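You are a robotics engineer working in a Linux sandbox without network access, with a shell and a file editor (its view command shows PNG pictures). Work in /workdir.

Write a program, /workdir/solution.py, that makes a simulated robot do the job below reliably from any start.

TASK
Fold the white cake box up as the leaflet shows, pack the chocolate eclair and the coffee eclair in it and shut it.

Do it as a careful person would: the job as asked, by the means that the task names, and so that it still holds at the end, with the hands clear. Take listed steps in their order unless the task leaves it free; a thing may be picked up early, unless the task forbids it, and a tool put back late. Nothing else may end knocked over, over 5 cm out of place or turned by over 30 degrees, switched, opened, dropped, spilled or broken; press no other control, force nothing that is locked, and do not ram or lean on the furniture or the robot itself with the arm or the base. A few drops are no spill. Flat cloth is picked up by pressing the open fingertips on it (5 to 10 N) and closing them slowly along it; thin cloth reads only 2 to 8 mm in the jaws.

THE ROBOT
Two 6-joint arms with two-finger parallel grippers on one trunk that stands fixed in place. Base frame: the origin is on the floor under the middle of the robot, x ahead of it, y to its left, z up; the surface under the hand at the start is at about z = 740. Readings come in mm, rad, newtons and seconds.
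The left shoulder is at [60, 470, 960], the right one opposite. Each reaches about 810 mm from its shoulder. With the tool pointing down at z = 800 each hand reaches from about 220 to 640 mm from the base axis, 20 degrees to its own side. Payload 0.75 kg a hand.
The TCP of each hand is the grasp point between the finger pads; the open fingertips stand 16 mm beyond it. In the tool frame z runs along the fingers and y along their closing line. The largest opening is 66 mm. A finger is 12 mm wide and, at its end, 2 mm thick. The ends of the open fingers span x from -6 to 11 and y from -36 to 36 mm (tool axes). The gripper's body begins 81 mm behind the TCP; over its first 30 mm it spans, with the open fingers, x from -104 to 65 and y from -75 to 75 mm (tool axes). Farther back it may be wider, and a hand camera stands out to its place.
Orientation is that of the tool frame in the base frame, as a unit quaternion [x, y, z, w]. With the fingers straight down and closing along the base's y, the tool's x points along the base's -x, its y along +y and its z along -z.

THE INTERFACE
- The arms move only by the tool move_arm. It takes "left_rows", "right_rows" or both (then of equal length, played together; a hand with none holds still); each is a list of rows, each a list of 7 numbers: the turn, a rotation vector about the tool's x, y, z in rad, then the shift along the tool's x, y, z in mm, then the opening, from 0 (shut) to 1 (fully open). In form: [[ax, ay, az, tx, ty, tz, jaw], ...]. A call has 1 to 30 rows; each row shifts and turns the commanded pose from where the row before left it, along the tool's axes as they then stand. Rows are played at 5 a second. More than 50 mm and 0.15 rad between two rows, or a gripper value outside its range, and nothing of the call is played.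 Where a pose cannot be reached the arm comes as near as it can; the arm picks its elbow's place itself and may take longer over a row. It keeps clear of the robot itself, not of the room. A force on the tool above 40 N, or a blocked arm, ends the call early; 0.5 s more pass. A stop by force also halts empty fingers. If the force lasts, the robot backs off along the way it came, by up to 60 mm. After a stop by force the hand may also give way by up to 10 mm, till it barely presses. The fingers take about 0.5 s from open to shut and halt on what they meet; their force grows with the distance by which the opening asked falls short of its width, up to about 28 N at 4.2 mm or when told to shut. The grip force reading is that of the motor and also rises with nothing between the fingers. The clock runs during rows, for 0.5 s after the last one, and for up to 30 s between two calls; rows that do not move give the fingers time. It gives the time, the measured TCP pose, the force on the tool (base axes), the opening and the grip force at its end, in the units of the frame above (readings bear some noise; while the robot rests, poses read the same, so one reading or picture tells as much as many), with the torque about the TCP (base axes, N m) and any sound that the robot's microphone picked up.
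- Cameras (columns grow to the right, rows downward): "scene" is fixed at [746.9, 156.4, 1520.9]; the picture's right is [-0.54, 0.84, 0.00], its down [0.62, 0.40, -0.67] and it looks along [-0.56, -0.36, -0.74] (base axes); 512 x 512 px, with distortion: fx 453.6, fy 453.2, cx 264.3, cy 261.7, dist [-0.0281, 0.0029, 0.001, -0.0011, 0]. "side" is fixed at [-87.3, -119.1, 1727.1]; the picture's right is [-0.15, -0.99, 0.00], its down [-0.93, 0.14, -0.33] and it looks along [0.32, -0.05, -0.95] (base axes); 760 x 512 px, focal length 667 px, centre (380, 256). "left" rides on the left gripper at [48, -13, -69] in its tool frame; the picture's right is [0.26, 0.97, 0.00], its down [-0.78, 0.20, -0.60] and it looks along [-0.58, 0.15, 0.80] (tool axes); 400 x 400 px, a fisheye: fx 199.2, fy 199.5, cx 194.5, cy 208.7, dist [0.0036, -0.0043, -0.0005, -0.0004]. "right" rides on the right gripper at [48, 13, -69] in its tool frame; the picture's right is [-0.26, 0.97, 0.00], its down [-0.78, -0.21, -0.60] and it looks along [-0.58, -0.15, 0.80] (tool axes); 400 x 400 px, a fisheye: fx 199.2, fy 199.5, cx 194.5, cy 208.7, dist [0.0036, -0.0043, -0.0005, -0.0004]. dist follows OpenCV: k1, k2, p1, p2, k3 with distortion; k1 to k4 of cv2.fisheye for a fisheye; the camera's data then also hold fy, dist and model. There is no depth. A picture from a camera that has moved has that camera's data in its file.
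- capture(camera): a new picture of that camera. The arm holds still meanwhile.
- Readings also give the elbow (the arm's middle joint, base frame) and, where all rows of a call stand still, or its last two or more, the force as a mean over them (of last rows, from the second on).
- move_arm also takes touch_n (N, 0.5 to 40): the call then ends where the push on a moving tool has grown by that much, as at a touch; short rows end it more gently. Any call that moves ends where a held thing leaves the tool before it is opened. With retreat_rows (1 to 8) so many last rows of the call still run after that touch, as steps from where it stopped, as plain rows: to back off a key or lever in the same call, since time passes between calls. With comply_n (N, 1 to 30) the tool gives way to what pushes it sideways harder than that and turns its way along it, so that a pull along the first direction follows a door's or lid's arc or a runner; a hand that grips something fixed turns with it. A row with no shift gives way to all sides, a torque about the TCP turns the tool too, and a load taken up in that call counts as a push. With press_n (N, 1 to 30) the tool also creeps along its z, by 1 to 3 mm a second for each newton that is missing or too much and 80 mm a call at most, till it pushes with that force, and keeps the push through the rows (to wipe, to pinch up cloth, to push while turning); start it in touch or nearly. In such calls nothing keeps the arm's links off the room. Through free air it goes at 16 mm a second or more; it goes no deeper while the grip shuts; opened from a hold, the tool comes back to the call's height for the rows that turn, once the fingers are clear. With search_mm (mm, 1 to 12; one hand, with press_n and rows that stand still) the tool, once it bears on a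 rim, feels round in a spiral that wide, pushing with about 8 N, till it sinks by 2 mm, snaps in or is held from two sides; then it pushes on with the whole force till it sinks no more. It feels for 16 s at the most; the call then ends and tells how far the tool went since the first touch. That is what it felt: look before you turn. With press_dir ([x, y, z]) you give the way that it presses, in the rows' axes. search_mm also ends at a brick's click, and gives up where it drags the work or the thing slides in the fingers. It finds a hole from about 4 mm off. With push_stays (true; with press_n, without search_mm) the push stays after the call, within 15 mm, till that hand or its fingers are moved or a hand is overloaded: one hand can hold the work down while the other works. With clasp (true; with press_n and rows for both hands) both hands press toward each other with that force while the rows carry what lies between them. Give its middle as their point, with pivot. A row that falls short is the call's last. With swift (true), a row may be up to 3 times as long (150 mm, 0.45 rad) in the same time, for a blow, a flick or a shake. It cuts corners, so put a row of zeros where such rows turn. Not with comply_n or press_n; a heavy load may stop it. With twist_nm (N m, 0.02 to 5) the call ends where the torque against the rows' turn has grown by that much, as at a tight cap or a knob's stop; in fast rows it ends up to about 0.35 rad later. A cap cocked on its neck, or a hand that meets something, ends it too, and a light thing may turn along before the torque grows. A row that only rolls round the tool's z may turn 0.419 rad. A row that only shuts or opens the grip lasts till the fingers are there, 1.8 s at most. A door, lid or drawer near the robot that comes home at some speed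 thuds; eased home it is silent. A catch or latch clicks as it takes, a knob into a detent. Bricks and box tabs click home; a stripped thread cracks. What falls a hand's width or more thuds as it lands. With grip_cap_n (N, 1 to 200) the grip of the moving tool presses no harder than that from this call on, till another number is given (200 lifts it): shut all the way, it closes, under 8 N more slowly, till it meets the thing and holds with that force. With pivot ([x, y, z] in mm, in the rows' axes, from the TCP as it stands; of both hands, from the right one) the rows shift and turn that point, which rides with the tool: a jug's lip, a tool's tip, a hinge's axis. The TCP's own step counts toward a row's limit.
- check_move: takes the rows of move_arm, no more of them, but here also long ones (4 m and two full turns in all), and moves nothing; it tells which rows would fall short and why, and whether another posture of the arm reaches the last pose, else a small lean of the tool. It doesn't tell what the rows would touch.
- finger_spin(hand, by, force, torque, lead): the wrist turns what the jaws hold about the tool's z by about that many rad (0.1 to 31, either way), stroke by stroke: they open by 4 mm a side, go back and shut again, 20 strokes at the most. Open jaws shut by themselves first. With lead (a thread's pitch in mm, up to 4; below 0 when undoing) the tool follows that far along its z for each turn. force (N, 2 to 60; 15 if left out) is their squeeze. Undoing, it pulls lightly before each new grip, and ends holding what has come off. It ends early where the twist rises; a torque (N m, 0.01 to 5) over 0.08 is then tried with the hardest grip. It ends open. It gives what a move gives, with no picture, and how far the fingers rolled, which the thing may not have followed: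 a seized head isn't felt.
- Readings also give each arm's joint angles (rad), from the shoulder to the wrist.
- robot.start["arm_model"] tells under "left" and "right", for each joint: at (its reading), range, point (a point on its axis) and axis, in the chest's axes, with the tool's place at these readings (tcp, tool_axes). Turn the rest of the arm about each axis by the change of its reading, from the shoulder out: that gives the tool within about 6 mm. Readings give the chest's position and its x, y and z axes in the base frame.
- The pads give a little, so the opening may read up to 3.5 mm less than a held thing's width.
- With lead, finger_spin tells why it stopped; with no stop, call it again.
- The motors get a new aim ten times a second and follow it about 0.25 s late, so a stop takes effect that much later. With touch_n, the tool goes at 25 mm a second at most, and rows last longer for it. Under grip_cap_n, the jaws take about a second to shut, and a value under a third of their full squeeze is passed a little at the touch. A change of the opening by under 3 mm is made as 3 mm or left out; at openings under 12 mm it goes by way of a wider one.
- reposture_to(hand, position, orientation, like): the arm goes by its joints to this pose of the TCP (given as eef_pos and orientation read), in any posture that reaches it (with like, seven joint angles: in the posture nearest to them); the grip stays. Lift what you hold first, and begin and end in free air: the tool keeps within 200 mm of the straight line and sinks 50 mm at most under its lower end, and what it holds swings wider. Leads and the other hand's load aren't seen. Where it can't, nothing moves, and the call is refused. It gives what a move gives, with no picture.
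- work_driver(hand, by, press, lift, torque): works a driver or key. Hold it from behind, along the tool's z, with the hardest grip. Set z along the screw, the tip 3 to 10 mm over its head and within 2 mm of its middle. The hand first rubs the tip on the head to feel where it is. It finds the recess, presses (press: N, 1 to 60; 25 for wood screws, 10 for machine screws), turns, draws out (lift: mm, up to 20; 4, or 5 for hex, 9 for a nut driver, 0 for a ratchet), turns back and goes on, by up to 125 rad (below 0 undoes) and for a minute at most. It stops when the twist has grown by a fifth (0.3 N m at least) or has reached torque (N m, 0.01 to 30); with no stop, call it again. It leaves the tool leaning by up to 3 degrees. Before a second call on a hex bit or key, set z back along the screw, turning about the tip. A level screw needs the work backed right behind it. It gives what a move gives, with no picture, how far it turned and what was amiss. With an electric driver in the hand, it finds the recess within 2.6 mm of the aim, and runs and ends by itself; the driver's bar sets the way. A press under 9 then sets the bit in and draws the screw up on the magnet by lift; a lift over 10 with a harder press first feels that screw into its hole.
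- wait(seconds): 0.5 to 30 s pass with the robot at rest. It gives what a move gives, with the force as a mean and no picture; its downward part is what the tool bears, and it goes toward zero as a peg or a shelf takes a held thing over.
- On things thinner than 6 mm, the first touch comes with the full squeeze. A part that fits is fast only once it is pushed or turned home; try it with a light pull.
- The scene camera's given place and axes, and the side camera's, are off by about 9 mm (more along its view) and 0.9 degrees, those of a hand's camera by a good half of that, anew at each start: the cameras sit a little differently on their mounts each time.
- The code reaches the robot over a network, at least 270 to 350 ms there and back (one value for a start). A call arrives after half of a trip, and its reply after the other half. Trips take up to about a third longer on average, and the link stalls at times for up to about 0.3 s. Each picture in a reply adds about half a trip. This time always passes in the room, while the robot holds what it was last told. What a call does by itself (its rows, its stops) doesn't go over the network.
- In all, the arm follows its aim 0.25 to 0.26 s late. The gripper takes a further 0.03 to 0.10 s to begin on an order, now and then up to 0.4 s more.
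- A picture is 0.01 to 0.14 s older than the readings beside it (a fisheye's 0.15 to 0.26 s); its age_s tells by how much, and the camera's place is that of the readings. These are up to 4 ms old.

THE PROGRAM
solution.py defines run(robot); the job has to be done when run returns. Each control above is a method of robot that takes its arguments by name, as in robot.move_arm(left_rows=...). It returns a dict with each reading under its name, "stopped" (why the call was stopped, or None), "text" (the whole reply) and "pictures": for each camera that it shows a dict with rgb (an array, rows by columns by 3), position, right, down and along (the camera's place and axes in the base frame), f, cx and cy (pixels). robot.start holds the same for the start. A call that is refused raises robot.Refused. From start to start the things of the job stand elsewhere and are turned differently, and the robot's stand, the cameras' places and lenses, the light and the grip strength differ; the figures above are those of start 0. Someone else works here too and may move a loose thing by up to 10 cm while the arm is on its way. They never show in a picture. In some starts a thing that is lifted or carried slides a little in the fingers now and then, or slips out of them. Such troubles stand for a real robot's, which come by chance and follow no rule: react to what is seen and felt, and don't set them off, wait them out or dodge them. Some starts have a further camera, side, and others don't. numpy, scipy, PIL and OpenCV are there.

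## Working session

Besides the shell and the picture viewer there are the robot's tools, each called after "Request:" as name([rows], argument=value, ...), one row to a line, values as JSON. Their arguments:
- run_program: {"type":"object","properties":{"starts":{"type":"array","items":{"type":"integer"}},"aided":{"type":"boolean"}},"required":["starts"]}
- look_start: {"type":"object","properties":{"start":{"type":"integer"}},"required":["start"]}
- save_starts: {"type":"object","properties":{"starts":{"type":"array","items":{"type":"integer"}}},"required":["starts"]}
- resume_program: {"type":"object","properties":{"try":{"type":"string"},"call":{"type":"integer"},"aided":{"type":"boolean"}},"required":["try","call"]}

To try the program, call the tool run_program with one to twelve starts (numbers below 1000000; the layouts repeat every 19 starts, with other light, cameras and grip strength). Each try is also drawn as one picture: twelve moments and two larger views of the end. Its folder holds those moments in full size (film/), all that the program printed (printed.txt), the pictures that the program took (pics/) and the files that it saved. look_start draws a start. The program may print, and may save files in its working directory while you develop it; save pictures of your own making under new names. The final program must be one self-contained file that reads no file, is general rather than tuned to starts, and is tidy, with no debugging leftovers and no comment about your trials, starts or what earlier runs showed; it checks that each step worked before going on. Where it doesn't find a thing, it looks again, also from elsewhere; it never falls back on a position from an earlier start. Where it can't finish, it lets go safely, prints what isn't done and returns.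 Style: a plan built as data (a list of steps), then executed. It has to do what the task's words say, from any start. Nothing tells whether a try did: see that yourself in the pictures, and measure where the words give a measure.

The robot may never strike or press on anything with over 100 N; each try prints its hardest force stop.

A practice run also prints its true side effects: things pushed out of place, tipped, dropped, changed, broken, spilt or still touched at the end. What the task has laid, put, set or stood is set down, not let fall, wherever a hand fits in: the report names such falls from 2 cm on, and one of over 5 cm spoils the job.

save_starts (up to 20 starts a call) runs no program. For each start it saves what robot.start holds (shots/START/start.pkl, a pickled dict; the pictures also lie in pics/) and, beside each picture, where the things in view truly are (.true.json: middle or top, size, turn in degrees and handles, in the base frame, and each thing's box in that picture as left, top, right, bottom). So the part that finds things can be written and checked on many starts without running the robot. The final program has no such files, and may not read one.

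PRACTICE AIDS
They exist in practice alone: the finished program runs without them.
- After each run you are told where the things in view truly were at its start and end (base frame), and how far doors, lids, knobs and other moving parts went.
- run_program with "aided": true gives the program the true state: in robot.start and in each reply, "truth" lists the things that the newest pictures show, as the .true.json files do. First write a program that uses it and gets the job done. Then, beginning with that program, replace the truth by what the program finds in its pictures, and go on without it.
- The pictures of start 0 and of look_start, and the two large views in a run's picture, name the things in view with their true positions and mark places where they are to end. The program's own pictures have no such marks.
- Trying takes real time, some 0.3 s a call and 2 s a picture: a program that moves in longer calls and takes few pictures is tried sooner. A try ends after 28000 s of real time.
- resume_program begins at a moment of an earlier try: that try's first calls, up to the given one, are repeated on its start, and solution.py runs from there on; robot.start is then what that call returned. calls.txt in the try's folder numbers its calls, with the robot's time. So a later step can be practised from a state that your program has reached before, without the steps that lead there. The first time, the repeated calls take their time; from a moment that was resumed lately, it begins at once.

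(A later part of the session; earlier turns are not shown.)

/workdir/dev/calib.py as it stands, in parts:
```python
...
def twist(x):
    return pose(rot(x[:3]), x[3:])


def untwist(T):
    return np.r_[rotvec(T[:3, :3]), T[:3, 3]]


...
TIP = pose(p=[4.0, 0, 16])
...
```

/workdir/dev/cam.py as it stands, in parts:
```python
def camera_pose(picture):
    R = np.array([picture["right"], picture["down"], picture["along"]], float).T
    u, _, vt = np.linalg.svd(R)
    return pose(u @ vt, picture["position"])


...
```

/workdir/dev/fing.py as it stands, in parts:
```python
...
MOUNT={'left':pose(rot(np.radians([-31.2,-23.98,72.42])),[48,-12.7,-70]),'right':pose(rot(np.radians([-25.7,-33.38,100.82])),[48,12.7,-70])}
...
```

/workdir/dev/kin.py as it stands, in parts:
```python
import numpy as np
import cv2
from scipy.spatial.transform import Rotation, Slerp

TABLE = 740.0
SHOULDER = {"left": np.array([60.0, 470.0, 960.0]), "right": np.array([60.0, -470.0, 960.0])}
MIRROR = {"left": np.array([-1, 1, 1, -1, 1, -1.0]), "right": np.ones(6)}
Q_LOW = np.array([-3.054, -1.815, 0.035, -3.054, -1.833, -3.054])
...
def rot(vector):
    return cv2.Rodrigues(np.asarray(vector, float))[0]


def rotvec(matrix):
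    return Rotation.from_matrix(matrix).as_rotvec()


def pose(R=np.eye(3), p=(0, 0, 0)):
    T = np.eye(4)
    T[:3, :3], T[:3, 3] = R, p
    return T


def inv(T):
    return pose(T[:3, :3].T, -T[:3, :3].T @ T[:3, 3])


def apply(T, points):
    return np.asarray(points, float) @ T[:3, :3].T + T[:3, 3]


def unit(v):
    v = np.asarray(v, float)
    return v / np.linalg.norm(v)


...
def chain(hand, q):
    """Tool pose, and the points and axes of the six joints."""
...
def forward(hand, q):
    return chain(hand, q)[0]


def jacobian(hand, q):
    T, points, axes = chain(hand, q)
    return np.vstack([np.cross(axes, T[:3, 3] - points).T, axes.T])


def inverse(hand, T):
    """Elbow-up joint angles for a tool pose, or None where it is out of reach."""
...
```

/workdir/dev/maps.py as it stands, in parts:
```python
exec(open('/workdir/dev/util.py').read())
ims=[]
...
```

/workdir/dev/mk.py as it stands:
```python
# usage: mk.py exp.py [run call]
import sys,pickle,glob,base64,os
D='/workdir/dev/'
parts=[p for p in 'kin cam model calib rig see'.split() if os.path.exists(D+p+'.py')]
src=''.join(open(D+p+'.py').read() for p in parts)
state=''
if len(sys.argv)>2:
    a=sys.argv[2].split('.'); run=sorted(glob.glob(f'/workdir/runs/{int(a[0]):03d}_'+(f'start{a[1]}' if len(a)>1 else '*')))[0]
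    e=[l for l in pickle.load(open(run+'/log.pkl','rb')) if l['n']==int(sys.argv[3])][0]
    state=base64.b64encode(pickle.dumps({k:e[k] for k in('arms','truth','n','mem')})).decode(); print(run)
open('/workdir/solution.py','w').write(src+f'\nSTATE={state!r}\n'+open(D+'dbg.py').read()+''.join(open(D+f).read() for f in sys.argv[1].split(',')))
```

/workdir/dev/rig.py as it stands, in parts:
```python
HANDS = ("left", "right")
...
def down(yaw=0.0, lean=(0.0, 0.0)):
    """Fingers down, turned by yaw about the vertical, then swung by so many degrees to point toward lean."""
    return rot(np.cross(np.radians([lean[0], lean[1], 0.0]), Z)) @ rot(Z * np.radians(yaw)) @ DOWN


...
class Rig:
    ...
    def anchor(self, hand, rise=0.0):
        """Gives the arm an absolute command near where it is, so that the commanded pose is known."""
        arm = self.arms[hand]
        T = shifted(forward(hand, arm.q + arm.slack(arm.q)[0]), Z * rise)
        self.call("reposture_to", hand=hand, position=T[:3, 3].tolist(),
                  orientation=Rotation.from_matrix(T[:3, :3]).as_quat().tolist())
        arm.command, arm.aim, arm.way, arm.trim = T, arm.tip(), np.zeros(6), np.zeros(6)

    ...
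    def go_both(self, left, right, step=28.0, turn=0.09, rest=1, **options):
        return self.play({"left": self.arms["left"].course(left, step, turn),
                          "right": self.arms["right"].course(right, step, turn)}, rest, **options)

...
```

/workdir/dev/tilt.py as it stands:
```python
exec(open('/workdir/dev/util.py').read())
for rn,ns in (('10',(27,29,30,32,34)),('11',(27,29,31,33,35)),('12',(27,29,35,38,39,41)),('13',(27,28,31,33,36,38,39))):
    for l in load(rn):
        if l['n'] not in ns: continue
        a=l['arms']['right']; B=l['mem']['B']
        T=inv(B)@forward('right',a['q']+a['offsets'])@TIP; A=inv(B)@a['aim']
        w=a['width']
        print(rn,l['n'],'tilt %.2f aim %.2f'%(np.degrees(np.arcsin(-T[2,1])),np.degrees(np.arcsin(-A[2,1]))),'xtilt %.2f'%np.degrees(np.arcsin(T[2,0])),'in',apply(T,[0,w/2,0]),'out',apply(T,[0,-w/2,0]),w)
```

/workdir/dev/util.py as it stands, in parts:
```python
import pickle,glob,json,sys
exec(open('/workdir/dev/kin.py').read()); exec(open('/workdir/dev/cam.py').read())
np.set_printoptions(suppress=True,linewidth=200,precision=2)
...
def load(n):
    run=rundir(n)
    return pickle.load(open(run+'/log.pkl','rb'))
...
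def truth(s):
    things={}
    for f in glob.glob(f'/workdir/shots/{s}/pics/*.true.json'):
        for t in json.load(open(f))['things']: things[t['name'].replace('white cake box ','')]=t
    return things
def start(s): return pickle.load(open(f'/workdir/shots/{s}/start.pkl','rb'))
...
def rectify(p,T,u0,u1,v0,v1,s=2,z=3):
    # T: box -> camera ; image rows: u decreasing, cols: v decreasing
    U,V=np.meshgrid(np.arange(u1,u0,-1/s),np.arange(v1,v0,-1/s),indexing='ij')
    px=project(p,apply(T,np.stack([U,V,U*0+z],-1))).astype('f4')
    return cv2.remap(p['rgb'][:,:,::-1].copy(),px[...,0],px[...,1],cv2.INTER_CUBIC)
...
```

View /workdir/start0/pics/000_scene.png

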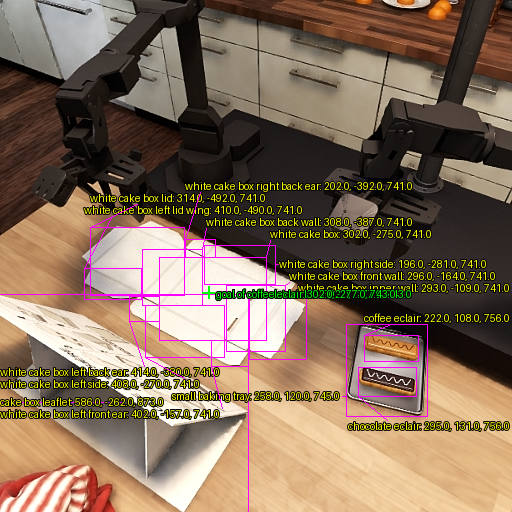

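View /workdir/start0/pics/000_side.png

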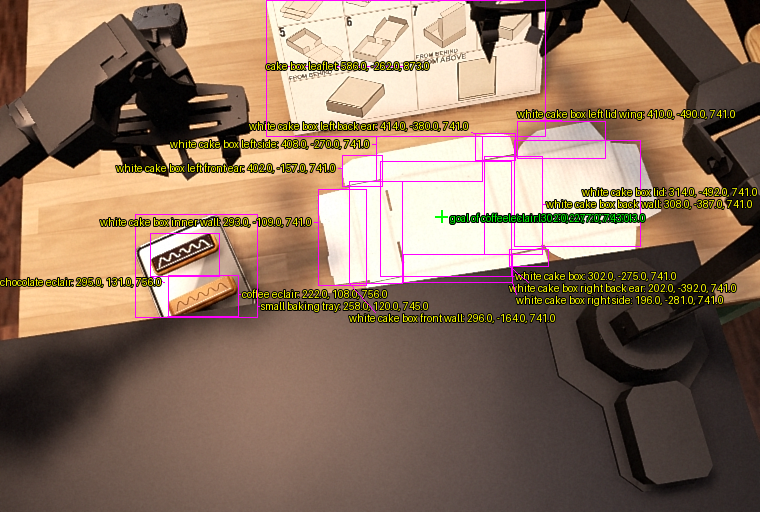

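```bash
cd /workdir; cat > /tmp/a.py <<'E'
exec(open('/workdir/dev/util.py').read())
import re
seen={}
for r in list(range(20,67)):
    try: L=load(r)
    except Exception as e: continue
    for l in L:
        t=l.get('text','')
        for line in t.split('\n'):
            if line.strip() and not line.startswith(('time_s','left_','right_','chest','truth')):
                k=re.sub(r'[-\d.]+','#',line)[:70]
                seen.setdefault(k,[0,line,r,l['n']]); seen[k][0]+=1
for k,v in seen.items(): print(v[0],v[2],v[3],v[1][:520])
E
python3 /tmp/a.py; cat dev/maps.py; cat dev/kp.py
```

```text
326 20 3 left joints allow a turn about the tool's z of: [3.491, -2.443]
1837 20 3 right joints allow a turn about the tool's z of: [2.618, -3.316]
7 21 83 right hand out of reach, approached as far as the arm can: row 2 (row 2: the arm would meet the robot's body; short by 12.0 mm and 0.0 rad)
1667 22 106 stops so far: 1, the hardest at 40 N
23 22 106 stopped in row 17 (right hand): the force on the tool passed its limit at 40 N (the readings are from after the stop); the commanded pose is now the measured one
2 26 59 stopped in row 18 (right hand): the held thing left the tool; the commanded pose is now the measured one
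1 30 201 left hand out of reach, approached as far as the arm can: row 3 (row 3: the arm would meet the robot's body; short by 8.0 mm and 0.0 rad)
1 38 353 stopped in row 6 (left hand): the held thing left the tool; the commanded pose is now the measured one
5 38 357 stopped in row 3 (left hand): the force on the tool passed its limit at 40 N (the readings are from after the stop); the commanded pose is now the measured one
3 42 383 heard: click, click
exec(open('/workdir/dev/util.py').read())
ims=[]
for s in range(19):
    st=start(s); t=truth(s); p=st['pictures']['side']
    T=inv(camera_pose(p))@pose(p=[0,0,740])
    im=rectify(p,T,50,850,-800,600,s=0.28,z=0)
    P=lambda x,y:(int((600-y)*.28),int((850-x)*.28))
    cv2.circle(im,P(60,470),int(606*.28),(0,255,0),1); cv2.circle(im,P(60,470),int(706*.28),(0,160,0),1); cv2.circle(im,P(60,-470),int(606*.28),(0,0,255),1)
    cv2.putText(im,str(s),(3,14),0,0.5,(0,255,255),1); ims.append(im)
    b=t['white cake box']; tr=[v for k,v in t.items() if 'tray' in k or 'plate' in k or 'board' in k]; tr=tr[0] if tr else dict(centre=[0,0],yaw=0,name=list(t)); l=t.get('cake box leaflet',{})
    print(s,b['centre'][:2],round((b['yaw']+360)%360-180),tr['centre'][:2],tr['yaw'],tr['name'],tr.get('size'),l.get('centre'),l.get('yaw'))
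ims.append(ims[0]*0)
cv2.imwrite('/workdir/v/m.png',np.vstack([np.hstack(ims[i:i+4]) for i in range(0,20,4)]))
exec(open('/workdir/dev/util.py').read())
h='right'
for rn in ('8','9'):
    for l in load(rn):
        if l['kind']!='move': continue
        a=l['arms'][h]
        qc=inverse(h,a['command']); q=np.delete(np.array(l['r'][h+'_joint angles']),2)
        J=jacobian(h,q); w=np.r_[l['r'][h+'_wrist_force'],np.array(l['r'][h+'_ft_torque'])*1000]
        print(l['n'],np.degrees(qc-q),-J.T@w/1000,a['way'], w[3:]/1000)
```

```bash
cd /workdir; cat > /tmp/a.py <<'E'
exec(open('/workdir/dev/util.py').read())
for r in list(range(20,67)):
    try: L=load(r)
    except Exception as e: continue
    M=[l for l in L if l['kind']=='move']
    for i,l in enumerate(M):
        if l['r'].get('stopped') and 'stopped in' in l.get('text',''):
            h='left' if 'left hand' in l['r']['stopped'] else 'right'
            out=[]
            for m in M[i+1:i+5]:
                a=m['arms'][h]; T=forward(h,a['q']+a['offsets'])@TIP
                out.append(f"{(T[:3,3]-a['aim'][:3,3]).round().astype(int)}z{T[2,3]-740:.0f}p{np.linalg.norm(a['load']):.0f}")
            print(r,l['n'],h[0],l['r']['stopped'].split(': ')[1][:9],*out)
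E
python3 /tmp/a.py | head -40; python3 dev/maps.py >/dev/null
```

```text
22 106 r the force [ 1  0 -2]z15p20 [-11   0  -1]z13p20 [-2 -4 -4]z80p0 [-1 -3 -4]z73p0
22 122 r the force [-1 -2 -7]z82p0 [-1 -1 -7]z82p0
23 94 r the force
24 114 r the force
26 59 r the held 
27 81 r the force [0 0 5]z10p5 [0 1 6]z11p5 [0 0 0]z11p5 [-1 -2 -4]z78p0
27 82 r the force [0 1 6]z11p5 [0 0 0]z11p5 [-1 -2 -4]z78p0 [-1 -1 -3]z79p0
27 83 r the force [0 0 0]z11p5 [-1 -2 -4]z78p0 [-1 -1 -3]z79p0 [-1 -1 -3]z80p0
27 104 r the force
28 81 r the held  [ 1 -2  4]z10p5 [1 0 5]z10p5 [1 0 7]z12p5 [-1  1  0]z12p0
28 83 r the force [1 0 5]z10p5 [1 0 7]z12p5 [-1  1  0]z12p0 [-1 -1 -5]z77p0
28 84 r the force [1 0 7]z12p5 [-1  1  0]z12p0 [-1 -1 -5]z77p0 [-1  0 -3]z78p0
28 85 r the force [-1  1  0]z12p0 [-1 -1 -5]z77p0 [-1  0 -3]z78p0 [ 0  0 -2]z81p0
30 182 r the force [0 0 0]z103p0 [-1  0  0]z103p0 [-1  0  0]z103p0 [-1  0  0]z103p0
30 190 r the force [1 0 1]z13p0 [1 0 1]z13p0 [1 1 1]z14p0 [1 1 1]z14p0
38 353 l the held  [ 0  1 -1]z8p0 [-5  2 -8]z10p0 [-2  2 -1]z16p0 [-2  0 -2]z14p0
38 357 l the force [-2  0 -2]z14p0
49 690 r the force [ 2  5 18]z36p0 [0 1 1]z37p0
49 691 r the force [0 1 1]z37p0
52 753 r the force [-1  1  0]z47p0 [0 0 0]z47p0 [ 0  2 -2]z70p0 [-3  1 -4]z168p0
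54 718 l the force [ 1  1 -1]z4p0 [1 1 0]z5p0 [1 1 0]z5p0 [1 1 0]z5p0
55 403 l the force [ 0  1 -6]z87p0 [ 1  0 -5]z88p0 [0 0 0]z240p0 [-1  1 -1]z239p0
55 437 r the force [-2 -1 -3]z22p0 [-2 -1 -2]z10p0 [-1 -1 -3]z9p0 [-1 -1 -3]z9p0
56 548 r the force
59 561 r the force [0 0 0]z7p0 [-2 -2 -3]z22p0 [-3 -2 -2]z9p0 [ 1  0 -1]z10p0
59 571 r the force [ 1  0 -1]z6p0 [-2 -2 -3]z22p0 [-2 -2 -3]z7p0 [-2 -1 -3]z7p0
59 581 r the force [-17  -1   1]z15p20 [-17   0   1]z15p20 [-5 -1 -2]z23p0 [-6 -3 -1]z11p0
61 585 r the force [-1 -1 -2]z23p0 [-3 -1 -2]z10p0 [1 0 0]z12p0 [0 1 1]z4p0
61 620 l the force [45 -4 79]z100p0 [ -7  11 -37]z63p19 [ -7  12 -39]z61p19 [ -7  12 -39]z61p19
61 621 l the force [ -7  11 -37]z63p19 [ -7  12 -39]z61p19 [ -7  12 -39]z61p19 [ -7  12 -40]z60p19
61 670 r the force
```

View /workdir/v/m.png

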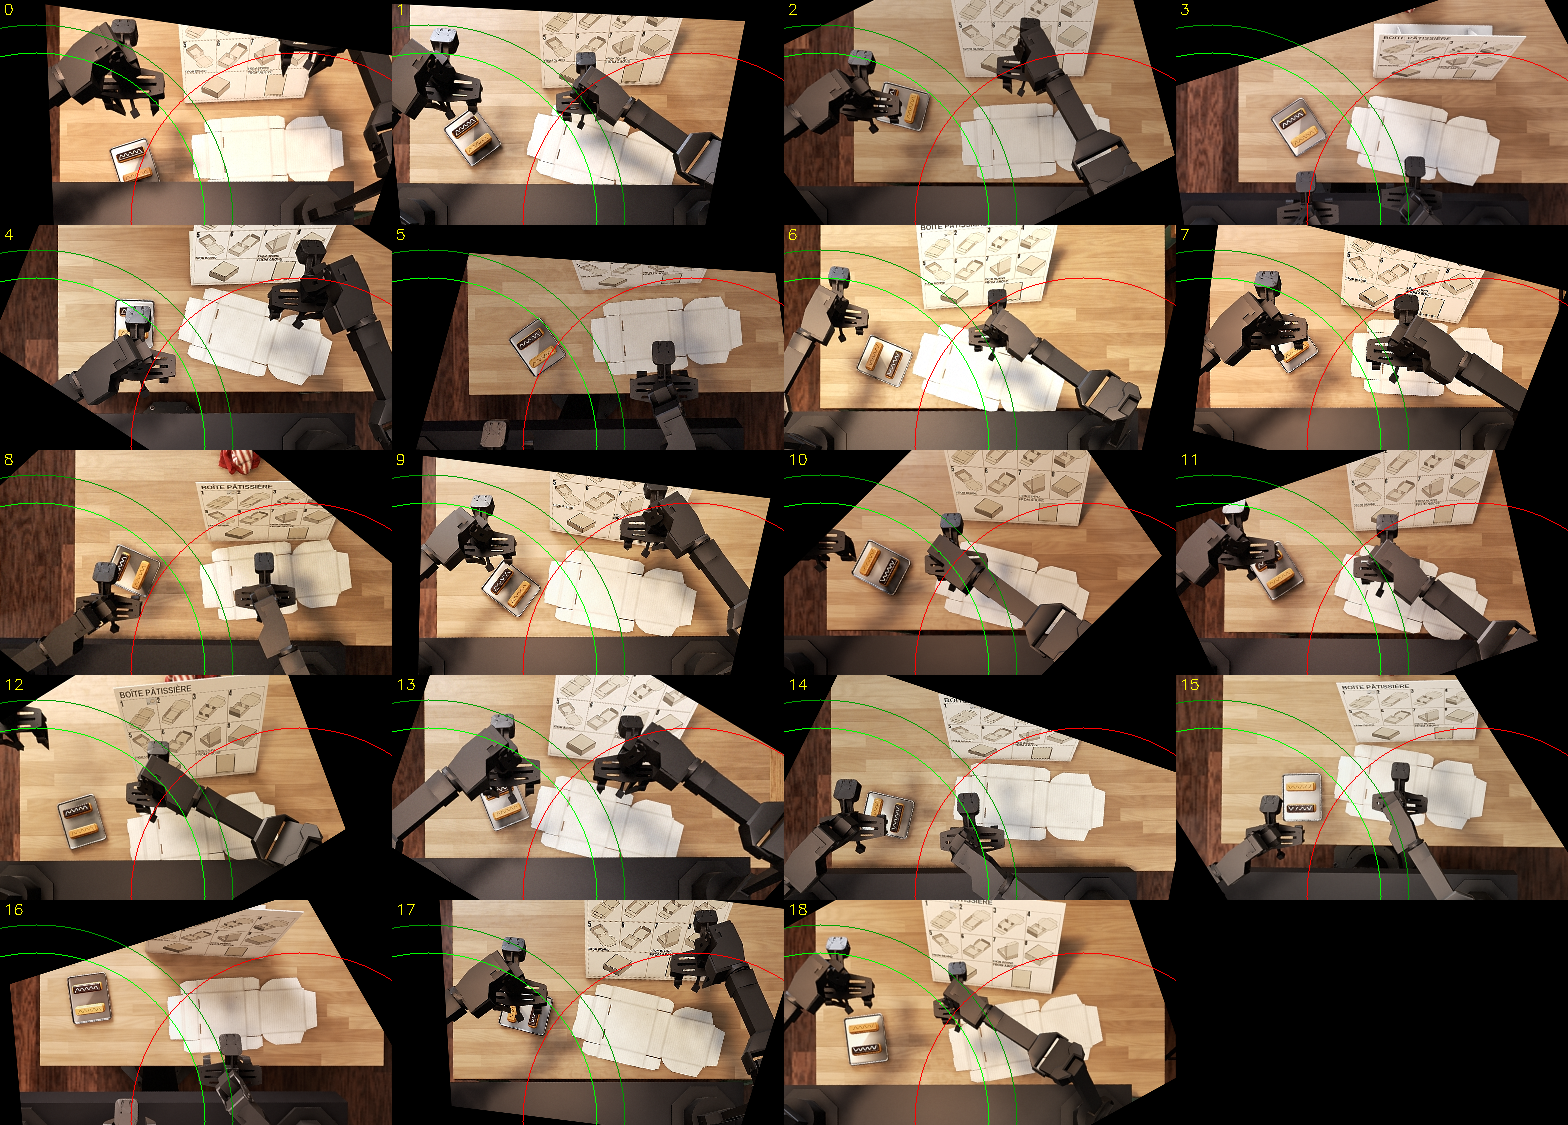

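```bash
cd /workdir; cat > dev/e1.py <<'E'
import re
def main(g):
    for h in HANDS: g.anchor(h)
    g.go_both([pose(down(), [280, 470, 1000])], [pose(down(), [280, -470, 1000])])
    def ok(h, T):
        a = g.arms[h]; T = T @ inv(TIP); up = pose(T[:3, :3], [400, T[1, 3], 900])
        rows = [[*untwist(inv(a.command) @ up), 1], [*untwist(inv(up) @ T), 1]]
        t = g.robot.check_move(**{h + '_rows': [[float(x) for x in r] for r in rows]})['text']
        return 'short' not in t, t
    first = True
    for h, y, z, yaw, lean in [('right', y, 743, yaw, lean) for y in (-200, -440) for yaw, lean in ((-90, (0, 0)), (90, (0, 0)), (0, (0, 0)), (-90, (-20, 0)), (90, (20, 0)), (90, (40, 0)))] + \
            [('right', -200, 760, 90, (55, 0)), ('right', -440, 760, 90, (45, 0)), ('right', -550, 743, 0, (0, 0)), ('right', -440, 800, -90, (0, 0)), ('right', -440, 850, -90, (0, 0)), ('right', -200, 850, -90, (0, 0)), ('right', -200, 850, 0, (0, 0)),
             ('left', -90, 752, 0, (27, 0)), ('left', -90, 757, 0, (12, -32)), ('left', -90, 757, 50, (0, -30)), ('left', -90, 757, -50, (0, -30)), ('left', 110, 750, -72, (0, 0)), ('left', 110, 750, -72, (-15, 0)), ('left', 110, 750, -72, (-25, 0)), ('left', 110, 750, 108, (-15, 0)), ('left', 110, 750, -72, (0, -20)), ('left', 110, 750, -72, (0, 20))]:
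        lo, hi = 170, 400 if h == 'right' else 340
        for k in range(6):
            m = (lo + hi) / 2; good, t = ok(h, pose(down(yaw, lean), [m, y, z]))
            if first and not good: print(t[:400]); first = False
            if good: hi = m
            else: lo = m
        print(h, y, z, yaw, lean, round(hi))
E
python3 dev/mk.py prep.py,e1.py
```

```text
(no output)
```

Request:
run_program(starts=[0,5], aided=true)

```text
start 0: the program ran to its end; ended at 63 s after 177 calls; force stops 0; side effects: none; picture: runs/067_start0/film.png
truly, at the start (base frame, mm): white cake box middle [302.0, -275.0, 741.0], turned -177.0 degrees; chocolate eclair middle [295.0, 131.0, 756.0], turned -162.0 degrees; white cake box inside top [302.0, -277.0, 743.0], turned -177.0 degrees; coffee eclair middle [222.0, 108.0, 756.0], turned -162.0 degrees; white cake box left back ear middle [414.0, -380.0, 741.0], turned to 0.0 degrees (shut 90.0, open 0.0); cake box leaflet middle [586.0, -262.0, 873.0], turned -87.0 degrees; white cake box left side middle [408.0, -270.0, 741.0], turned to 0.0 degrees (shut 90.0, open 0.0); white cake box back wall middle [308.0, -387.0, 741.0], turned to -0.0 degrees (shut 90.0, open 0.0); white cake box left lid wing middle [410.0, -490.0, 741.0], turned to 0.0 degrees (shut 90.0, open 0.0); white cake box lid middle [314.0, -492.0, 741.0], turned to 0.0 degrees (shut 90.0, open 0.0); small baking tray middle [258.0, 120.0, 745.0], turned -162.0 degrees; white cake box right back ear middle [202.0, -392.0, 741.0], turned to 0.0 degrees (shut 90.0, open 0.0); white cake box left front ear middle [402.0, -157.0, 741.0], turned to -0.0 degrees (shut 90.0, open 0.0); white cake box inner wall middle [293.0, -109.0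, 741.0], turned to 0.0 degrees (shut 90.0, open 0.0); white cake box right side middle [196.0, -281.0, 741.0], turned to 0.0 degrees (shut 90.0, open 0.0); white cake box front wall middle [296.0, -164.0, 741.0], turned to -0.0 degrees (shut 90.0, open 0.0)
truly, at the end (base frame, mm): white cake box middle [302.0, -275.0, 741.0], turned -177.0 degrees; chocolate eclair middle [295.0, 131.0, 756.0], turned -162.0 degrees; white cake box inside top [302.0, -277.0, 743.0], turned -177.0 degrees; coffee eclair middle [222.0, 108.0, 756.0], turned -162.0 degrees; white cake box lid middle [314.0, -492.0, 741.0], turned to 0.0 degrees (shut 90.0, open 0.0); white cake box right lid wing middle [218.0, -501.0, 741.0], turned to 0.0 degrees (shut 90.0, open 0.0); white cake box back wall middle [308.0, -387.0, 741.0], turned to -0.0 degrees (shut 90.0, open 0.0); white cake box right back ear middle [202.0, -392.0, 741.0], turned to 0.0 degrees (shut 90.0, open 0.0); white cake box left lid wing middle [410.0, -490.0, 741.0], turned to 0.0 degrees (shut 90.0, open 0.0); white cake box lid flap middle [319.0, -594.0, 741.0], turned to 0.0 degrees (shut 90.0, open 0.0); white cake box left back ear middle [414.0, -380.0, 741.0], turned to 0.0 degrees (shut 90.0, open 0.0); white cake box right side middle [196.0, -281.0, 741.0], turned to 0.0 degrees (shut 90.0, open 0.0); white cake box left side middle [408.0, -270.0, 741.0], turned to 0.0 degrees (shut 90.0, open 0.0); white cake box front wall middle [296.0, -164.0, 741.0], turned to -0.0 degrees (shut 90.0, open 0.0); cake box leaflet middle [586.0, -262.0, 873.0], turned -87.0 degrees; white cake box right front ear middle [190.0, -169.0, 741.0], turned to -0.0 degrees (shut 90.0, open 0.0)
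truly, parts that move: white cake box left back ear turns from 90 (shut) to 0 (open) degrees: 0 at the start, 0 to 0 on the way, 0 at the end; white cake box left side turns from 90 (shut) to 0 (open) degrees: 0 at the start, 0 to 0 on the way, 0 at the end; white cake box back wall turns from 90 (shut) to 0 (open) degrees: -0 at the start, -0 to -0 on the way, -0 at the end; white cake box left lid wing turns from 90 (shut) to 0 (open) degrees: 0 at the start, 0 to 0 on the way, 0 at the end; white cake box lid turns from 90 (shut) to 0 (open) degrees: 0 at the start, 0 to 0 on the way, 0 at the end; white cake box right back ear turns from 90 (shut) to 0 (open) degrees: 0 at the start, 0 to 0 on the way, 0 at the end; white cake box left front ear turns from 90 (shut) to 0 (open) degrees: -0 at the start, -0 to -0 on the way, -0 at the end; white cake box inner wall turns from 90 (shut) to 0 (open) degrees: 0 at the start, 0 to 0 on the way, 0 at the end
right hand would fall short: row 2 (row 2: the arm would meet the robot's body; short by 15.0 mm and 0.0 rad; no clear posture reaches the last pose from here; it does with the tool turned by [0.0, 0.262, 0.0] rad about the base axes)
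right -200 743 -90 (0, 0) 253
right -200 743 90 (0, 0) 253
right -200 743 0 (0, 0) 231
right -200 743 -90 (-20, 0) 213
right -200 743 90 (20, 0) 289
right -200 743 90 (40, 0) 310
right -440 743 -90 (0, 0) 253
right -440 743 90 (0, 0) 253
right -440 743 0 (0, 0) 235
right -440 743 -90 (-20, 0) 213
right -440 743 90 (20, 0) 389
right -440 743 90 (40, 0) 314
right -200 760 90 (55, 0) 350
right -440 760 90 (45, 0) 321
right -550 743 0 (0, 0) 235
right -440 800 -90 (0, 0) 235
right -440 850 -90 (0, 0) 213
right -200 850 -90 (0, 0) 174
right -200 850 0 (0, 0) 174
left -90 752 0 (27, 0) 340
left -90 757 0 (12, -32) 255
left -90 757 50 (0, -30) 244
left -90 757 -50 (0, -30) 239
left 110 750 -72 (0, 0) 242
left 110 750 -72 (-15, 0) 223
left 110 750 -72 (-25, 0) 210
left 110 750 108 (-15, 0) 223
left 110 750 -72 (0, -20) 242
left 110 750 -72 (0, 20) 252

start 5: the program ran to its end; ended at 69 s after 177 calls; force stops 0; side effects: none; picture: runs/067_start5/film.png
truly, at the start (base frame, mm): white cake box middle [456.0, -298.0, 741.0], turned -176.0 degrees; chocolate eclair middle [453.0, 111.0, 756.0], turned -146.0 degrees; white cake box inside top [456.0, -299.0, 743.0], turned -176.0 degrees; coffee eclair middle [390.0, 68.0, 756.0], turned -146.0 degrees; white cake box right side middle [350.0, -306.0, 741.0], turned to 0.0 degrees (shut 90.0, open 0.0); white cake box back wall middle [465.0, -409.0, 741.0], turned to -0.0 degrees (shut 90.0, open 0.0); white cake box front wall middle [448.0, -187.0, 741.0], turned to -0.0 degrees (shut 90.0, open 0.0); white cake box right back ear middle [359.0, -416.0, 741.0], turned to 0.0 degrees (shut 90.0, open 0.0); white cake box left side middle [562.0, -290.0, 741.0], turned to 0.0 degrees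 (shut 90.0, open 0.0); white cake box right front ear middle [342.0, -194.0, 741.0], turned to -0.0 degrees (shut 90.0, open 0.0); white cake box wall top middle [446.0, -159.0, 741.0], turned to -0.0 degrees (shut 90.0, open 0.0); small baking tray middle [422.0, 90.0, 745.0], turned -146.0 degrees; white cake box left back ear middle [570.0, -400.0, 741.0], turned to 0.0 degrees (shut 90.0, open 0.0); white cake box inner wall middle [444.0, -132.0, 741.0], turned to 0.0 degrees (shut 90.0, open 0.0); white cake box left front ear middle [554.0, -178.0, 741.0], turned to -0.0 degrees (shut 90.0, open 0.0); white cake box lid middle [473.0, -514.0, 741.0], turned to 0.0 degrees (shut 90.0, open 0.0)
truly, at the end (base frame, mm): white cake box middle [456.0, -298.0, 741.0], turned -176.0 degrees; chocolate eclair middle [453.0, 111.0, 756.0], turned -146.0 degrees; white cake box inside top [456.0, -299.0, 743.0], turned -176.0 degrees; coffee eclair middle [390.0, 68.0, 756.0], turned -146.0 degrees; white cake box right back ear middle [359.0, -416.0, 741.0], turned to 0.0 degrees (shut 90.0, open 0.0); white cake box right lid wing middle [377.0, -525.0, 741.0], turned to 0.0 degrees (shut 90.0, open 0.0); white cake box right side middle [350.0, -306.0, 741.0], turned to 0.0 degrees (shut 90.0, open 0.0); white cake box back wall middle [465.0, -409.0, 741.0], turned to -0.0 degrees (shut 90.0, open 0.0); white cake box lid middle [473.0, -514.0, 741.0], turned to 0.0 degrees (shut 90.0, open 0.0); white cake box lid flap middle [480.0, -616.0, 741.0], turned to 0.0 degrees (shut 90.0, open 0.0); white cake box right front ear middle [342.0, -194.0, 741.0], turned to -0.0 degrees (shut 90.0, open 0.0); white cake box left lid wing middle [569.0, -510.0, 741.0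], turned to 0.0 degrees (shut 90.0, open 0.0); white cake box left back ear middle [570.0, -400.0, 741.0], turned to 0.0 degrees (shut 90.0, open 0.0); white cake box front wall middle [448.0, -187.0, 741.0], turned to -0.0 degrees (shut 90.0, open 0.0); white cake box left side middle [562.0, -290.0, 741.0], turned to 0.0 degrees (shut 90.0, open 0.0); white cake box wall top middle [446.0, -159.0, 741.0], turned to -0.0 degrees (shut 90.0, open 0.0)
truly, parts that move: white cake box right side turns from 90 (shut) to 0 (open) degrees: 0 at the start, 0 to 0 on the way, 0 at the end; white cake box back wall turns from 90 (shut) to 0 (open) degrees: -0 at the start, -0 to -0 on the way, -0 at the end; white cake box front wall turns from 90 (shut) to 0 (open) degrees: -0 at the start, -0 to -0 on the way, -0 at the end; white cake box right back ear turns from 90 (shut) to 0 (open) degrees: 0 at the start, 0 to 0 on the way, 0 at the end; white cake box left side turns from 90 (shut) to 0 (open) degrees: 0 at the start, 0 to 0 on the way, 0 at the end; white cake box right front ear turns from 90 (shut) to 0 (open) degrees: -0 at the start, -0 to -0 on the way, -0 at the end; white cake box wall top turns from 90 (shut) to 0 (open) degrees: -0 at the start, -0 to -0 on the way, -0 at the end; white cake box left back ear turns from 90 (shut) to 0 (open) degrees: 0 at the start, 0 to 0 on the way, 0 at the end
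right hand would fall short: row 2 (row 2: the arm would meet the robot's body; short by 16.0 mm and 0.0 rad; no clear posture reaches the last pose from here; it does with the tool turned by [0.0, 0.262, 0.0] rad about the base axes)
right -200 743 -90 (0, 0) 253
right -200 743 90 (0, 0) 253
right -200 743 0 (0, 0) 231
right -200 743 -90 (-20, 0) 213
right -200 743 90 (20, 0) 289
right -200 743 90 (40, 0) 310
right -440 743 -90 (0, 0) 253
right -440 743 90 (0, 0) 253
right -440 743 0 (0, 0) 235
right -440 743 -90 (-20, 0) 217
right -440 743 90 (20, 0) 389
right -440 743 90 (40, 0) 314
right -200 760 90 (55, 0) 350
right -440 760 90 (45, 0) 325
right -550 743 0 (0, 0) 235
right -440 800 -90 (0, 0) 235
right -440 850 -90 (0, 0) 213
right -200 850 -90 (0, 0) 174
right -200 850 0 (0, 0) 174
left -90 752 0 (27, 0) 340
left -90 757 0 (12, -32) 255
left -90 757 50 (0, -30) 244
left -90 757 -50 (0, -30) 239
left 110 750 -72 (0, 0) 242
left 110 750 -72 (-15, 0) 223
left 110 750 -72 (-25, 0) 210
left 110 750 108 (-15, 0) 223
left 110 750 -72 (0, -20) 242
left 110 750 -72 (0, 20) 252
```

```bash
ls -la --time-style=full-iso /workdir/runs/067* /workdir/runs/068* | head -40
```

```text
/workdir/runs/067_start0:
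total 1024
drwxr-xr-x  4 agent agent   4096 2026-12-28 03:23:52.876029471 +0000 .
drwxr-xr-x 70 agent agent   4096 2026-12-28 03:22:33.964033015 +0000 ..
-rw-r--r--  1 agent agent   3775 1970-01-01 00:00:00.000000000 +0000 calls.txt
drwxr-xr-x  2 agent agent   4096 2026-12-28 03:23:52.868029472 +0000 film
-rw-r--r--  1 agent agent 962776 1970-01-01 00:00:00.000000000 +0000 film.png
-rw-r--r--  1 agent agent  21944 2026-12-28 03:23:44.575933979 +0000 log.pkl
drwxr-xr-x  2 agent agent   4096 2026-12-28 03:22:33.841962409 +0000 pics
-rw-r--r--  1 agent agent   1091 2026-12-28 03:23:44.571967306 +0000 printed.txt
-rw-r--r--  1 agent agent  30521 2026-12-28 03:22:33.483951049 +0000 solution.py

/workdir/runs/067_start5:
total 1016
drwxr-xr-x  4 agent agent   4096 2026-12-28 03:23:56.352029315 +0000 .
drwxr-xr-x 70 agent agent   4096 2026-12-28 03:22:33.964033015 +0000 ..
-rw-r--r--  1 agent agent   3775 1970-01-01 00:00:00.000000000 +0000 calls.txt
drwxr-xr-x  2 agent agent   4096 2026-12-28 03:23:56.340029316 +0000 film
-rw-r--r--  1 agent agent 956467 1970-01-01 00:00:00.000000000 +0000 film.png
-rw-r--r--  1 agent agent  22088 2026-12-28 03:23:47.908736779 +0000 log.pkl
drwxr-xr-x  2 agent agent   4096 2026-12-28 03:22:34.320032999 +0000 pics
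-rw-r--r--  1 agent agent   1091 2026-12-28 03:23:47.905073033 +0000 printed.txt
-rw-r--r--  1 agent agent  30521 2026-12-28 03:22:33.972957321 +0000 solution.pyls: cannot access '/workdir/runs/068*': No such file or directory
```

```bash
cd /workdir
mkdir -p dev/old; cp dev/rig.py dev/old/; mv dev/e*.py dev/h.py dev/h2.py dev/prep.py dev/dbg.py dev/arm0.py dev/cal0.py dev/fit0.py dev/fing.py dev/kp.py dev/tilt.py dev/trk*.py dev/old/
cat > dev/rig.py <<'E'


# ---------------------------------------------------------------- moving the hands

HANDS = ("left", "right")
SPAN = 66.0
REACH = 598.0
DOWN = np.diag([-1.0, 1.0, -1.0])
SOFTNESS = np.radians([0.45, 0.22, 0.2, 0.25, 0.25, 1.0])


class Blocked(Exception):
    """An attempt cannot go on; the step may be tried again."""


def down(yaw=0.0, lean=(0.0, 0.0)):
    """Fingers down, turned by yaw about the vertical, then swung by so many degrees to point toward lean."""
    return rot(np.cross(np.radians([lean[0], lean[1], 0.0]), Z)) @ turn_z(yaw) @ DOWN


def by_finger(R, point, sign, gap):
    """The pose that puts the tip of the finger on the tool's sign * y side at a point."""
    return pose(R, np.asarray(point, float) - R[:, 1] * sign * gap / 2)


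def between(A, B, t):
    return pose(A[:3, :3] @ rot(rotvec(A[:3, :3].T @ B[:3, :3]) * t), A[:3, 3] + (B[:3, 3] - A[:3, 3]) * t)


def apart(A, B):
    return np.linalg.norm(B[:3, 3] - A[:3, 3]), np.linalg.norm(rotvec(A[:3, :3].T @ B[:3, :3]))


def shifted(T, by):
    return pose(T[:3, :3], T[:3, 3] + by)


def at_height(T, z):
    return shifted(T, Z * (z - T[2, 3]))


class Arm:
    """One arm: its calibration, and the commands that bring the true fingertips to a pose.

    A push (newtons, base axes) is made by commanding the soft joints beyond the pose."""

    def __init__(self, name):
        self.name = name
        self.offsets, self.mount = np.zeros(6), MOUNT[name]
        self.q = self.command = self.aim = None
        self.adrift = True
        self.gap = self.width = SPAN
        self.way, self.trim = np.zeros(6), np.zeros(6)
        self.push, self.load = np.zeros(3), np.zeros(3)

    def tip(self):
        return forward(self.name, self.q + self.offsets) @ TIP

    def camera(self):
        return forward(self.name, self.q + self.offsets) @ self.mount

    def joints_for(self, T):
        q = inverse(self.name, T @ inv(TIP))
        return None if q is None else q - self.offsets

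    def stretch(self, T):
        """From the shoulder to the wrist."""
        return apply(T, [-TIP[0, 3], 0, -TIP[2, 3] - HAND_LENGTH]) - SHOULDER[self.name]

    def within_reach(self, T):
        stretch = self.stretch(T)
        return shifted(T, -unit(stretch) * max(0.0, np.linalg.norm(stretch) - REACH))

    def slack(self, q):
        """By how much each joint sags under the arm's weight, and by how much friction holds it back."""
        T, points, axes = chain(self.name, q)
        hand = T[:3, 3] - 100 * T[:3, 2]

        def lever(point, joint):
            return axes[joint] @ np.cross(Z, point - points[joint]) / 1000

        shoulder = 0.6 * lever(points[2], 1) + 0.8 * lever(points[3], 1) + lever(hand, 1)
        elbow = 0.8 * lever(points[3], 2) + lever(hand, 2)
        sag = [0, -1.32 * shoulder, -0.4 * elbow, -6 * lever(hand, 3), -3 * lever(hand, 4), 0]
        return np.radians(sag), np.radians([0.1, 0.08 + 0.68 * shoulder, 0.3, 0.1, 0.11, 0.1])

    def rebase(self):
        """Takes the arm to be commanded to where it stands."""
        self.command, self.aim = forward(self.name, self.q + self.slack(self.q)[0]), self.tip()
        self.way, self.trim, self.load = np.zeros(6), np.zeros(6), np.zeros(3)
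        self.adrift = True

    def row(self, T, gap):
        q, before = self.joints_for(T), self.joints_for(self.aim)
        if before is not None:
            self.way = np.clip(self.way + (q - before) / np.radians(0.12), -1, 1)
        sag, friction = self.slack(q)
        self.load = self.load + np.clip(self.push - self.load, -7, 7)
        give = SOFTNESS * (jacobian(self.name, q)[:3].T @ self.load) / 1000
        step = untwist(inv(self.command) @ forward(self.name, q + sag + friction * self.way + give + self.trim))
        step /= max(1.0, np.linalg.norm(step[:3]) / 0.148, np.linalg.norm(step[3:]) / 49)
        self.command, self.aim, self.gap = self.command @ twist(step), T, gap
        return [float(x) for x in (*step, np.clip(gap / SPAN, 0, 1))]

    def parts(self, A, B):
        """Into how many rows the way from A to B has to be split."""
        distance, angle = apart(A, B)
        a, b = self.joints_for(A), self.joints_for(B)
        turn = 0 if a is None or b is None else np.abs(a - b).max()
        return int(np.ceil(max(distance / 32, angle / 0.115, turn / 0.17, 1) - 1e-6))

    def course(self, stops, step=28.0, turn=0.09):
        """Evenly spaced poses and openings through the stops, each a pose or a pose with an opening."""
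        A, gap, out = self.aim, self.gap, []
        for stop in stops:
            B, to = stop if isinstance(stop, tuple) else (stop, gap)
            distance, angle = apart(A, B)
            count = int(np.ceil(max(distance / step, angle / turn, abs(to - gap) / 22, 1) - 1e-6))
            out += [(between(A, B, k / count), gap + (to - gap) * k / count) for k in range(1, count + 1)]
            A, gap = B, to
        return out

    def swing(self, T, gap):
        """A course to T in which all joints turn evenly, and the tips stay above the straight line."""
        a, b = self.joints_for(self.aim), self.joints_for(T)
        if a is None or b is None:
            return self.course([(T, gap)])
        count, out = self.parts(self.aim, T), []
        for t in np.arange(1, count + 1) / count:
            P = forward(self.name, a + (b - a) * t + self.offsets) @ TIP
            line = self.aim[2, 3] + (T[2, 3] - self.aim[2, 3]) * t
            out.append((self.within_reach(at_height(P, max(P[2, 3], line))), self.gap + (gap - self.gap) * t))
        return out


class Rig:
    """The robot, moved by the poses of its fingertips."""

    def __init__(self, robot):
        self.robot = robot
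        self.arms = {name: Arm(name) for name in HANDS}
        self.clicks = 0
        self.note(robot.start)
        for arm in self.arms.values():
            arm.rebase()

    def note(self, reply):
        for name, arm in self.arms.items():
            if f"{name}_joint angles" in reply:
                arm.q = np.delete(np.array(reply[f"{name}_joint angles"], float), 2)
                arm.width = reply[f"{name}_grip_width"]
        for heard in re.findall(r"heard:.*", reply.get("text", "")):
            self.clicks += heard.count("click")
        return reply

    def call(self, control, **arguments):
        try:
            return self.note(getattr(self.robot, control)(**arguments))
        except self.robot.Refused as refusal:
            raise Blocked(f"{control} was refused: {refusal}") from None

    def wait(self, seconds):
        self.call("wait", seconds=seconds)

    def anchor(self, hand):
        """In free air: gives the arm an absolute command where it is, so that the commanded pose is known."""
        arm = self.arms[hand]
        arm.rebase()
        self.call("reposture_to", hand=hand, position=arm.command[:3, 3].tolist(),
                  orientation=Rotation.from_matrix(arm.command[:3, :3]).as_quat().tolist())
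        arm.aim, arm.adrift = arm.tip(), False

    def refine(self, courses):
        """Pads the courses to one length, and splits the rows in which a joint would turn too far."""
        out = {hand: [(self.arms[hand].aim, None)] for hand in courses}
        for k in range(max(map(len, courses.values()))):
            goals = {hand: course[min(k, len(course) - 1)] for hand, course in courses.items()}
            parts = max(self.arms[hand].parts(out[hand][-1][0], T) for hand, (T, _) in goals.items())
            for hand, (T, gap) in goals.items():
                out[hand] += [(between(out[hand][-1][0], T, i / parts), gap) for i in range(1, parts + 1)]
        for hand, course in out.items():
            if any(self.arms[hand].joints_for(T) is None for T, _ in course[1:]):
                raise Blocked(f"out of the {hand} hand's reach")
        return {hand: course[1:] for hand, course in out.items()}

    def play(self, courses, rest=1, patience=3, **options):
        """Plays lists of (pose, opening) for one hand or both, going on after so many stops."""
        courses = {hand: course + course[-1:] * rest for hand, course in self.refine(courses).items()}
        while any(courses.values()):
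            rows = {f"{hand}_rows": [self.arms[hand].row(*goal) for goal in course[:30]]
                    for hand, course in courses.items()}
            reply = self.call("move_arm", **rows, **options)
            if "out of reach" in reply["text"]:
                for hand in courses:
                    self.arms[hand].adrift = True
                raise Blocked("a pose was out of reach")
            if reply["stopped"]:
                courses, patience = self.take_up(courses, reply["stopped"]), patience - 1
                if patience < 0:
                    raise Blocked(reply["stopped"])
                courses = self.refine(courses)
            else:
                courses = {hand: course[30:] for hand, course in courses.items()}

    def take_up(self, courses, stop):
        """What is left to play after a stop, which takes the push off both hands."""
        row = re.search(r"row (\d+)", stop)
        done = int(row.group(1)) - 1 if row else min(30, *map(len, courses.values())) - 1
        left = {}
        for hand, arm in self.arms.items():
            if hand in courses:
                left[hand] = [(arm.within_reach(arm.tip()), courses[hand][done][1])] * 3 + courses[hand][done:]
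            elif arm.push.any():
                left[hand] = [(arm.aim, arm.gap)]
            arm.rebase()
        return left

    def go(self, hand, *stops, step=28.0, turn=0.09, **options):
        self.play({hand: self.arms[hand].course(stops, step, turn)}, **options)

    def follow(self, hand, course, **options):
        """Plays a course against a load, trimming the command by what the hand lags."""
        arm = self.arms[hand]
        for first in range(0, len(course), 7):
            self.play({hand: course[first:first + 7]}, **options)
            arm.trim = np.clip(arm.trim + 0.6 * (arm.joints_for(arm.aim) - arm.q), -0.03, 0.03)

    def error(self, hand):
        arm = self.arms[hand]
        return arm.tip()[:3, 3] - arm.aim[:3, 3]

    def settle(self, hand):
        """In free air: trims the command till the fingertips are where they were sent."""
        arm = self.arms[hand]
        for _ in range(2):
            if np.linalg.norm(self.error(hand)) > 1.5:
                arm.trim = np.clip(arm.trim + 0.8 * (arm.joints_for(arm.aim) - arm.q), -0.02, 0.02)
                self.go(hand, arm.aim)

    def rise(self, hand, height, **options):
        arm = self.arms[hand]
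        if arm.aim[2, 3] < TABLE + height - 2:
            self.go(hand, arm.within_reach(at_height(arm.aim, TABLE + height)), **options)

    def travel(self, hand, T, gap=None, height=100.0, rest=1):
        """Up to a height over the table, and from there through free air to T."""
        arm = self.arms[hand]
        self.rise(hand, height, rest=0)
        if arm.adrift:
            self.anchor(hand)
        arm.trim = np.zeros(6)
        self.play({hand: arm.swing(arm.within_reach(T), arm.gap if gap is None else gap)}, rest, patience=0)
E
python3 - <<'E'
import re
p='/workdir/dev/kin.py'; s=open(p).read()
s=s.replace("import numpy as np\nimport cv2\nfrom scipy.spatial.transform import Rotation, Slerp\n",
'import re\nfrom collections import namedtuple\nfrom itertools import product\n\nimport cv2\nimport numpy as np\nfrom scipy.spatial.transform import Rotation\n\n# ---------------------------------------------------------------- geometry and kinematics\n')
s=s.replace("199.7","HAND_LENGTH").replace("TABLE = 740.0\n","TABLE = 740.0\nHAND_LENGTH = 199.7\n")
s=s.replace("def rotvec(matrix):\n    return Rotation.from_matrix(matrix).as_rotvec()\n","def turn_z(degrees):\n    return rot(Z * np.radians(degrees))\n\n\ndef rotvec(matrix):\n    return Rotation.from_matrix(matrix).as_rotvec()\n")
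open(p,'w').write(s)
E
cat > /tmp/a.py <<'E'
exec(open('/workdir/dev/util.py').read()); exec(open('/workdir/dev/rig.py').read())
for p in ([280,-470,1000],[260,-470,1020],[280,-500,1030]):
    print(np.degrees(inverse('right',pose(down(),p)@inv(TIP))))
t=truth(3); print(t['cake box leaflet']); print(t['chocolate eclair']); print(t['small baking tray'])
s=start(3); print([k for k in s]); print({k:v for k,v in s['pictures']['left'].items() if k!='rgb'})
E
python3 /tmp/a.py
```

```text
[  0.   -25.14 123.07   0.    82.07   0.  ]
[  0.   -29.52 122.37   0.    87.15   0.  ]
[ -7.63 -25.27 117.41  -0.    87.86  -7.63]Traceback (most recent call last):
  File "/tmp/a.py", line 4, in <module>
    t=truth(3); print(t['cake box leaflet']); print(t['chocolate eclair']); print(t['small baking tray'])
                      ~^^^^^^^^^^^^^^^^^^^^
KeyError: 'cake box leaflet'
```

```bash
cd /workdir; cat > /tmp/a.py <<'E'
exec(open('/workdir/dev/util.py').read()); exec(open('/workdir/dev/rig.py').read())
t=truth(0); print(t['cake box leaflet']); print(t['chocolate eclair']); print(t['small baking tray'])
s=start(3); print([k for k in s]); print({k:v for k,v in s['pictures']['left'].items() if k!='rgb'})
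for i in range(19): print(i,'cake box leaflet' in truth(i),end='; ')
ims=[]
for i in (0,3,5,8,10,15,16,18):
    st=start(i); t=truth(i); c=t['small baking tray']['centre']
    row=[]
    for cam in ('side','scene','left'):
        p=st['pictures'][cam]; T=inv(camera_pose(p))@pose(p=[c[0],c[1],740])
        row.append(rectify(p,T,-130,130,-130,130,s=.7,z=20))
    ims.append(np.vstack(row))
cv2.imwrite('/workdir/v/m.png',np.hstack(ims))
E
python3 /tmp/a.py
```

```text
{'name': 'cake box leaflet', 'centre': [586.0, -262.0, 873.0], 'size': [420.0, 193.0, 265.0], 'yaw': -87.0, 'tilt': 0, 'foot_top_z': [740.0, 1005.0], 'box': [-17, 151, 139, 327]}
{'name': 'chocolate eclair', 'centre': [295.0, 131.0, 756.0], 'size': [32.0, 105.0, 24.0], 'yaw': -162.0, 'tilt': 0, 'foot_top_z': [744.0, 767.0], 'box': [211, 113, 268, 136]}
{'name': 'small baking tray', 'centre': [258.0, 120.0, 745.0], 'size': [170.0, 140.0, 10.0], 'yaw': -162.0, 'tilt': 0, 'foot_top_z': [740.0, 750.0], 'box': [199, 57, 288, 151]}
['stopped', 'text', 'time_s', 'left_eef_pos', 'left_orientation', 'left_wrist_force', 'left_ft_torque', 'left_grip_width', 'left_finger_force', 'left_joint angles', 'left_elbow', 'right_eef_pos', 'right_orientation', 'right_wrist_force', 'right_ft_torque', 'right_grip_width', 'right_finger_force', 'right_joint angles', 'right_elbow', 'chest position', 'chest axes', 'pictures', 'arm_model']
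{'position': array([ 227.7,   73.6, 1142.1]), 'right': array([-0.25,  0.97,  0.01]), 'down': array([0.78, 0.2 , 0.59]), 'along': array([ 0.57,  0.16, -0.81]), 'f': 199.2, 'cx': 194.5, 'cy': 208.7, 'fy': 199.5, 'dist': array([ 0., -0., -0., -0.]), 'model': 'fisheye', 'age_s': 0.209}
0 True; 1 True; 2 True; 3 False; 4 True; 5 False; 6 False; 7 True; 8 True; 9 True; 10 False; 11 False; 12 True; 13 False; 14 True; 15 False; 16 False; 17 True; 18 True; Traceback (most recent call last):
  File "/tmp/a.py", line 7, in <module>
    st=start(i); t=truth(i); c=t['small baking tray']['centre']
                               ~^^^^^^^^^^^^^^^^^^^^^
KeyError: 'small baking tray'
```

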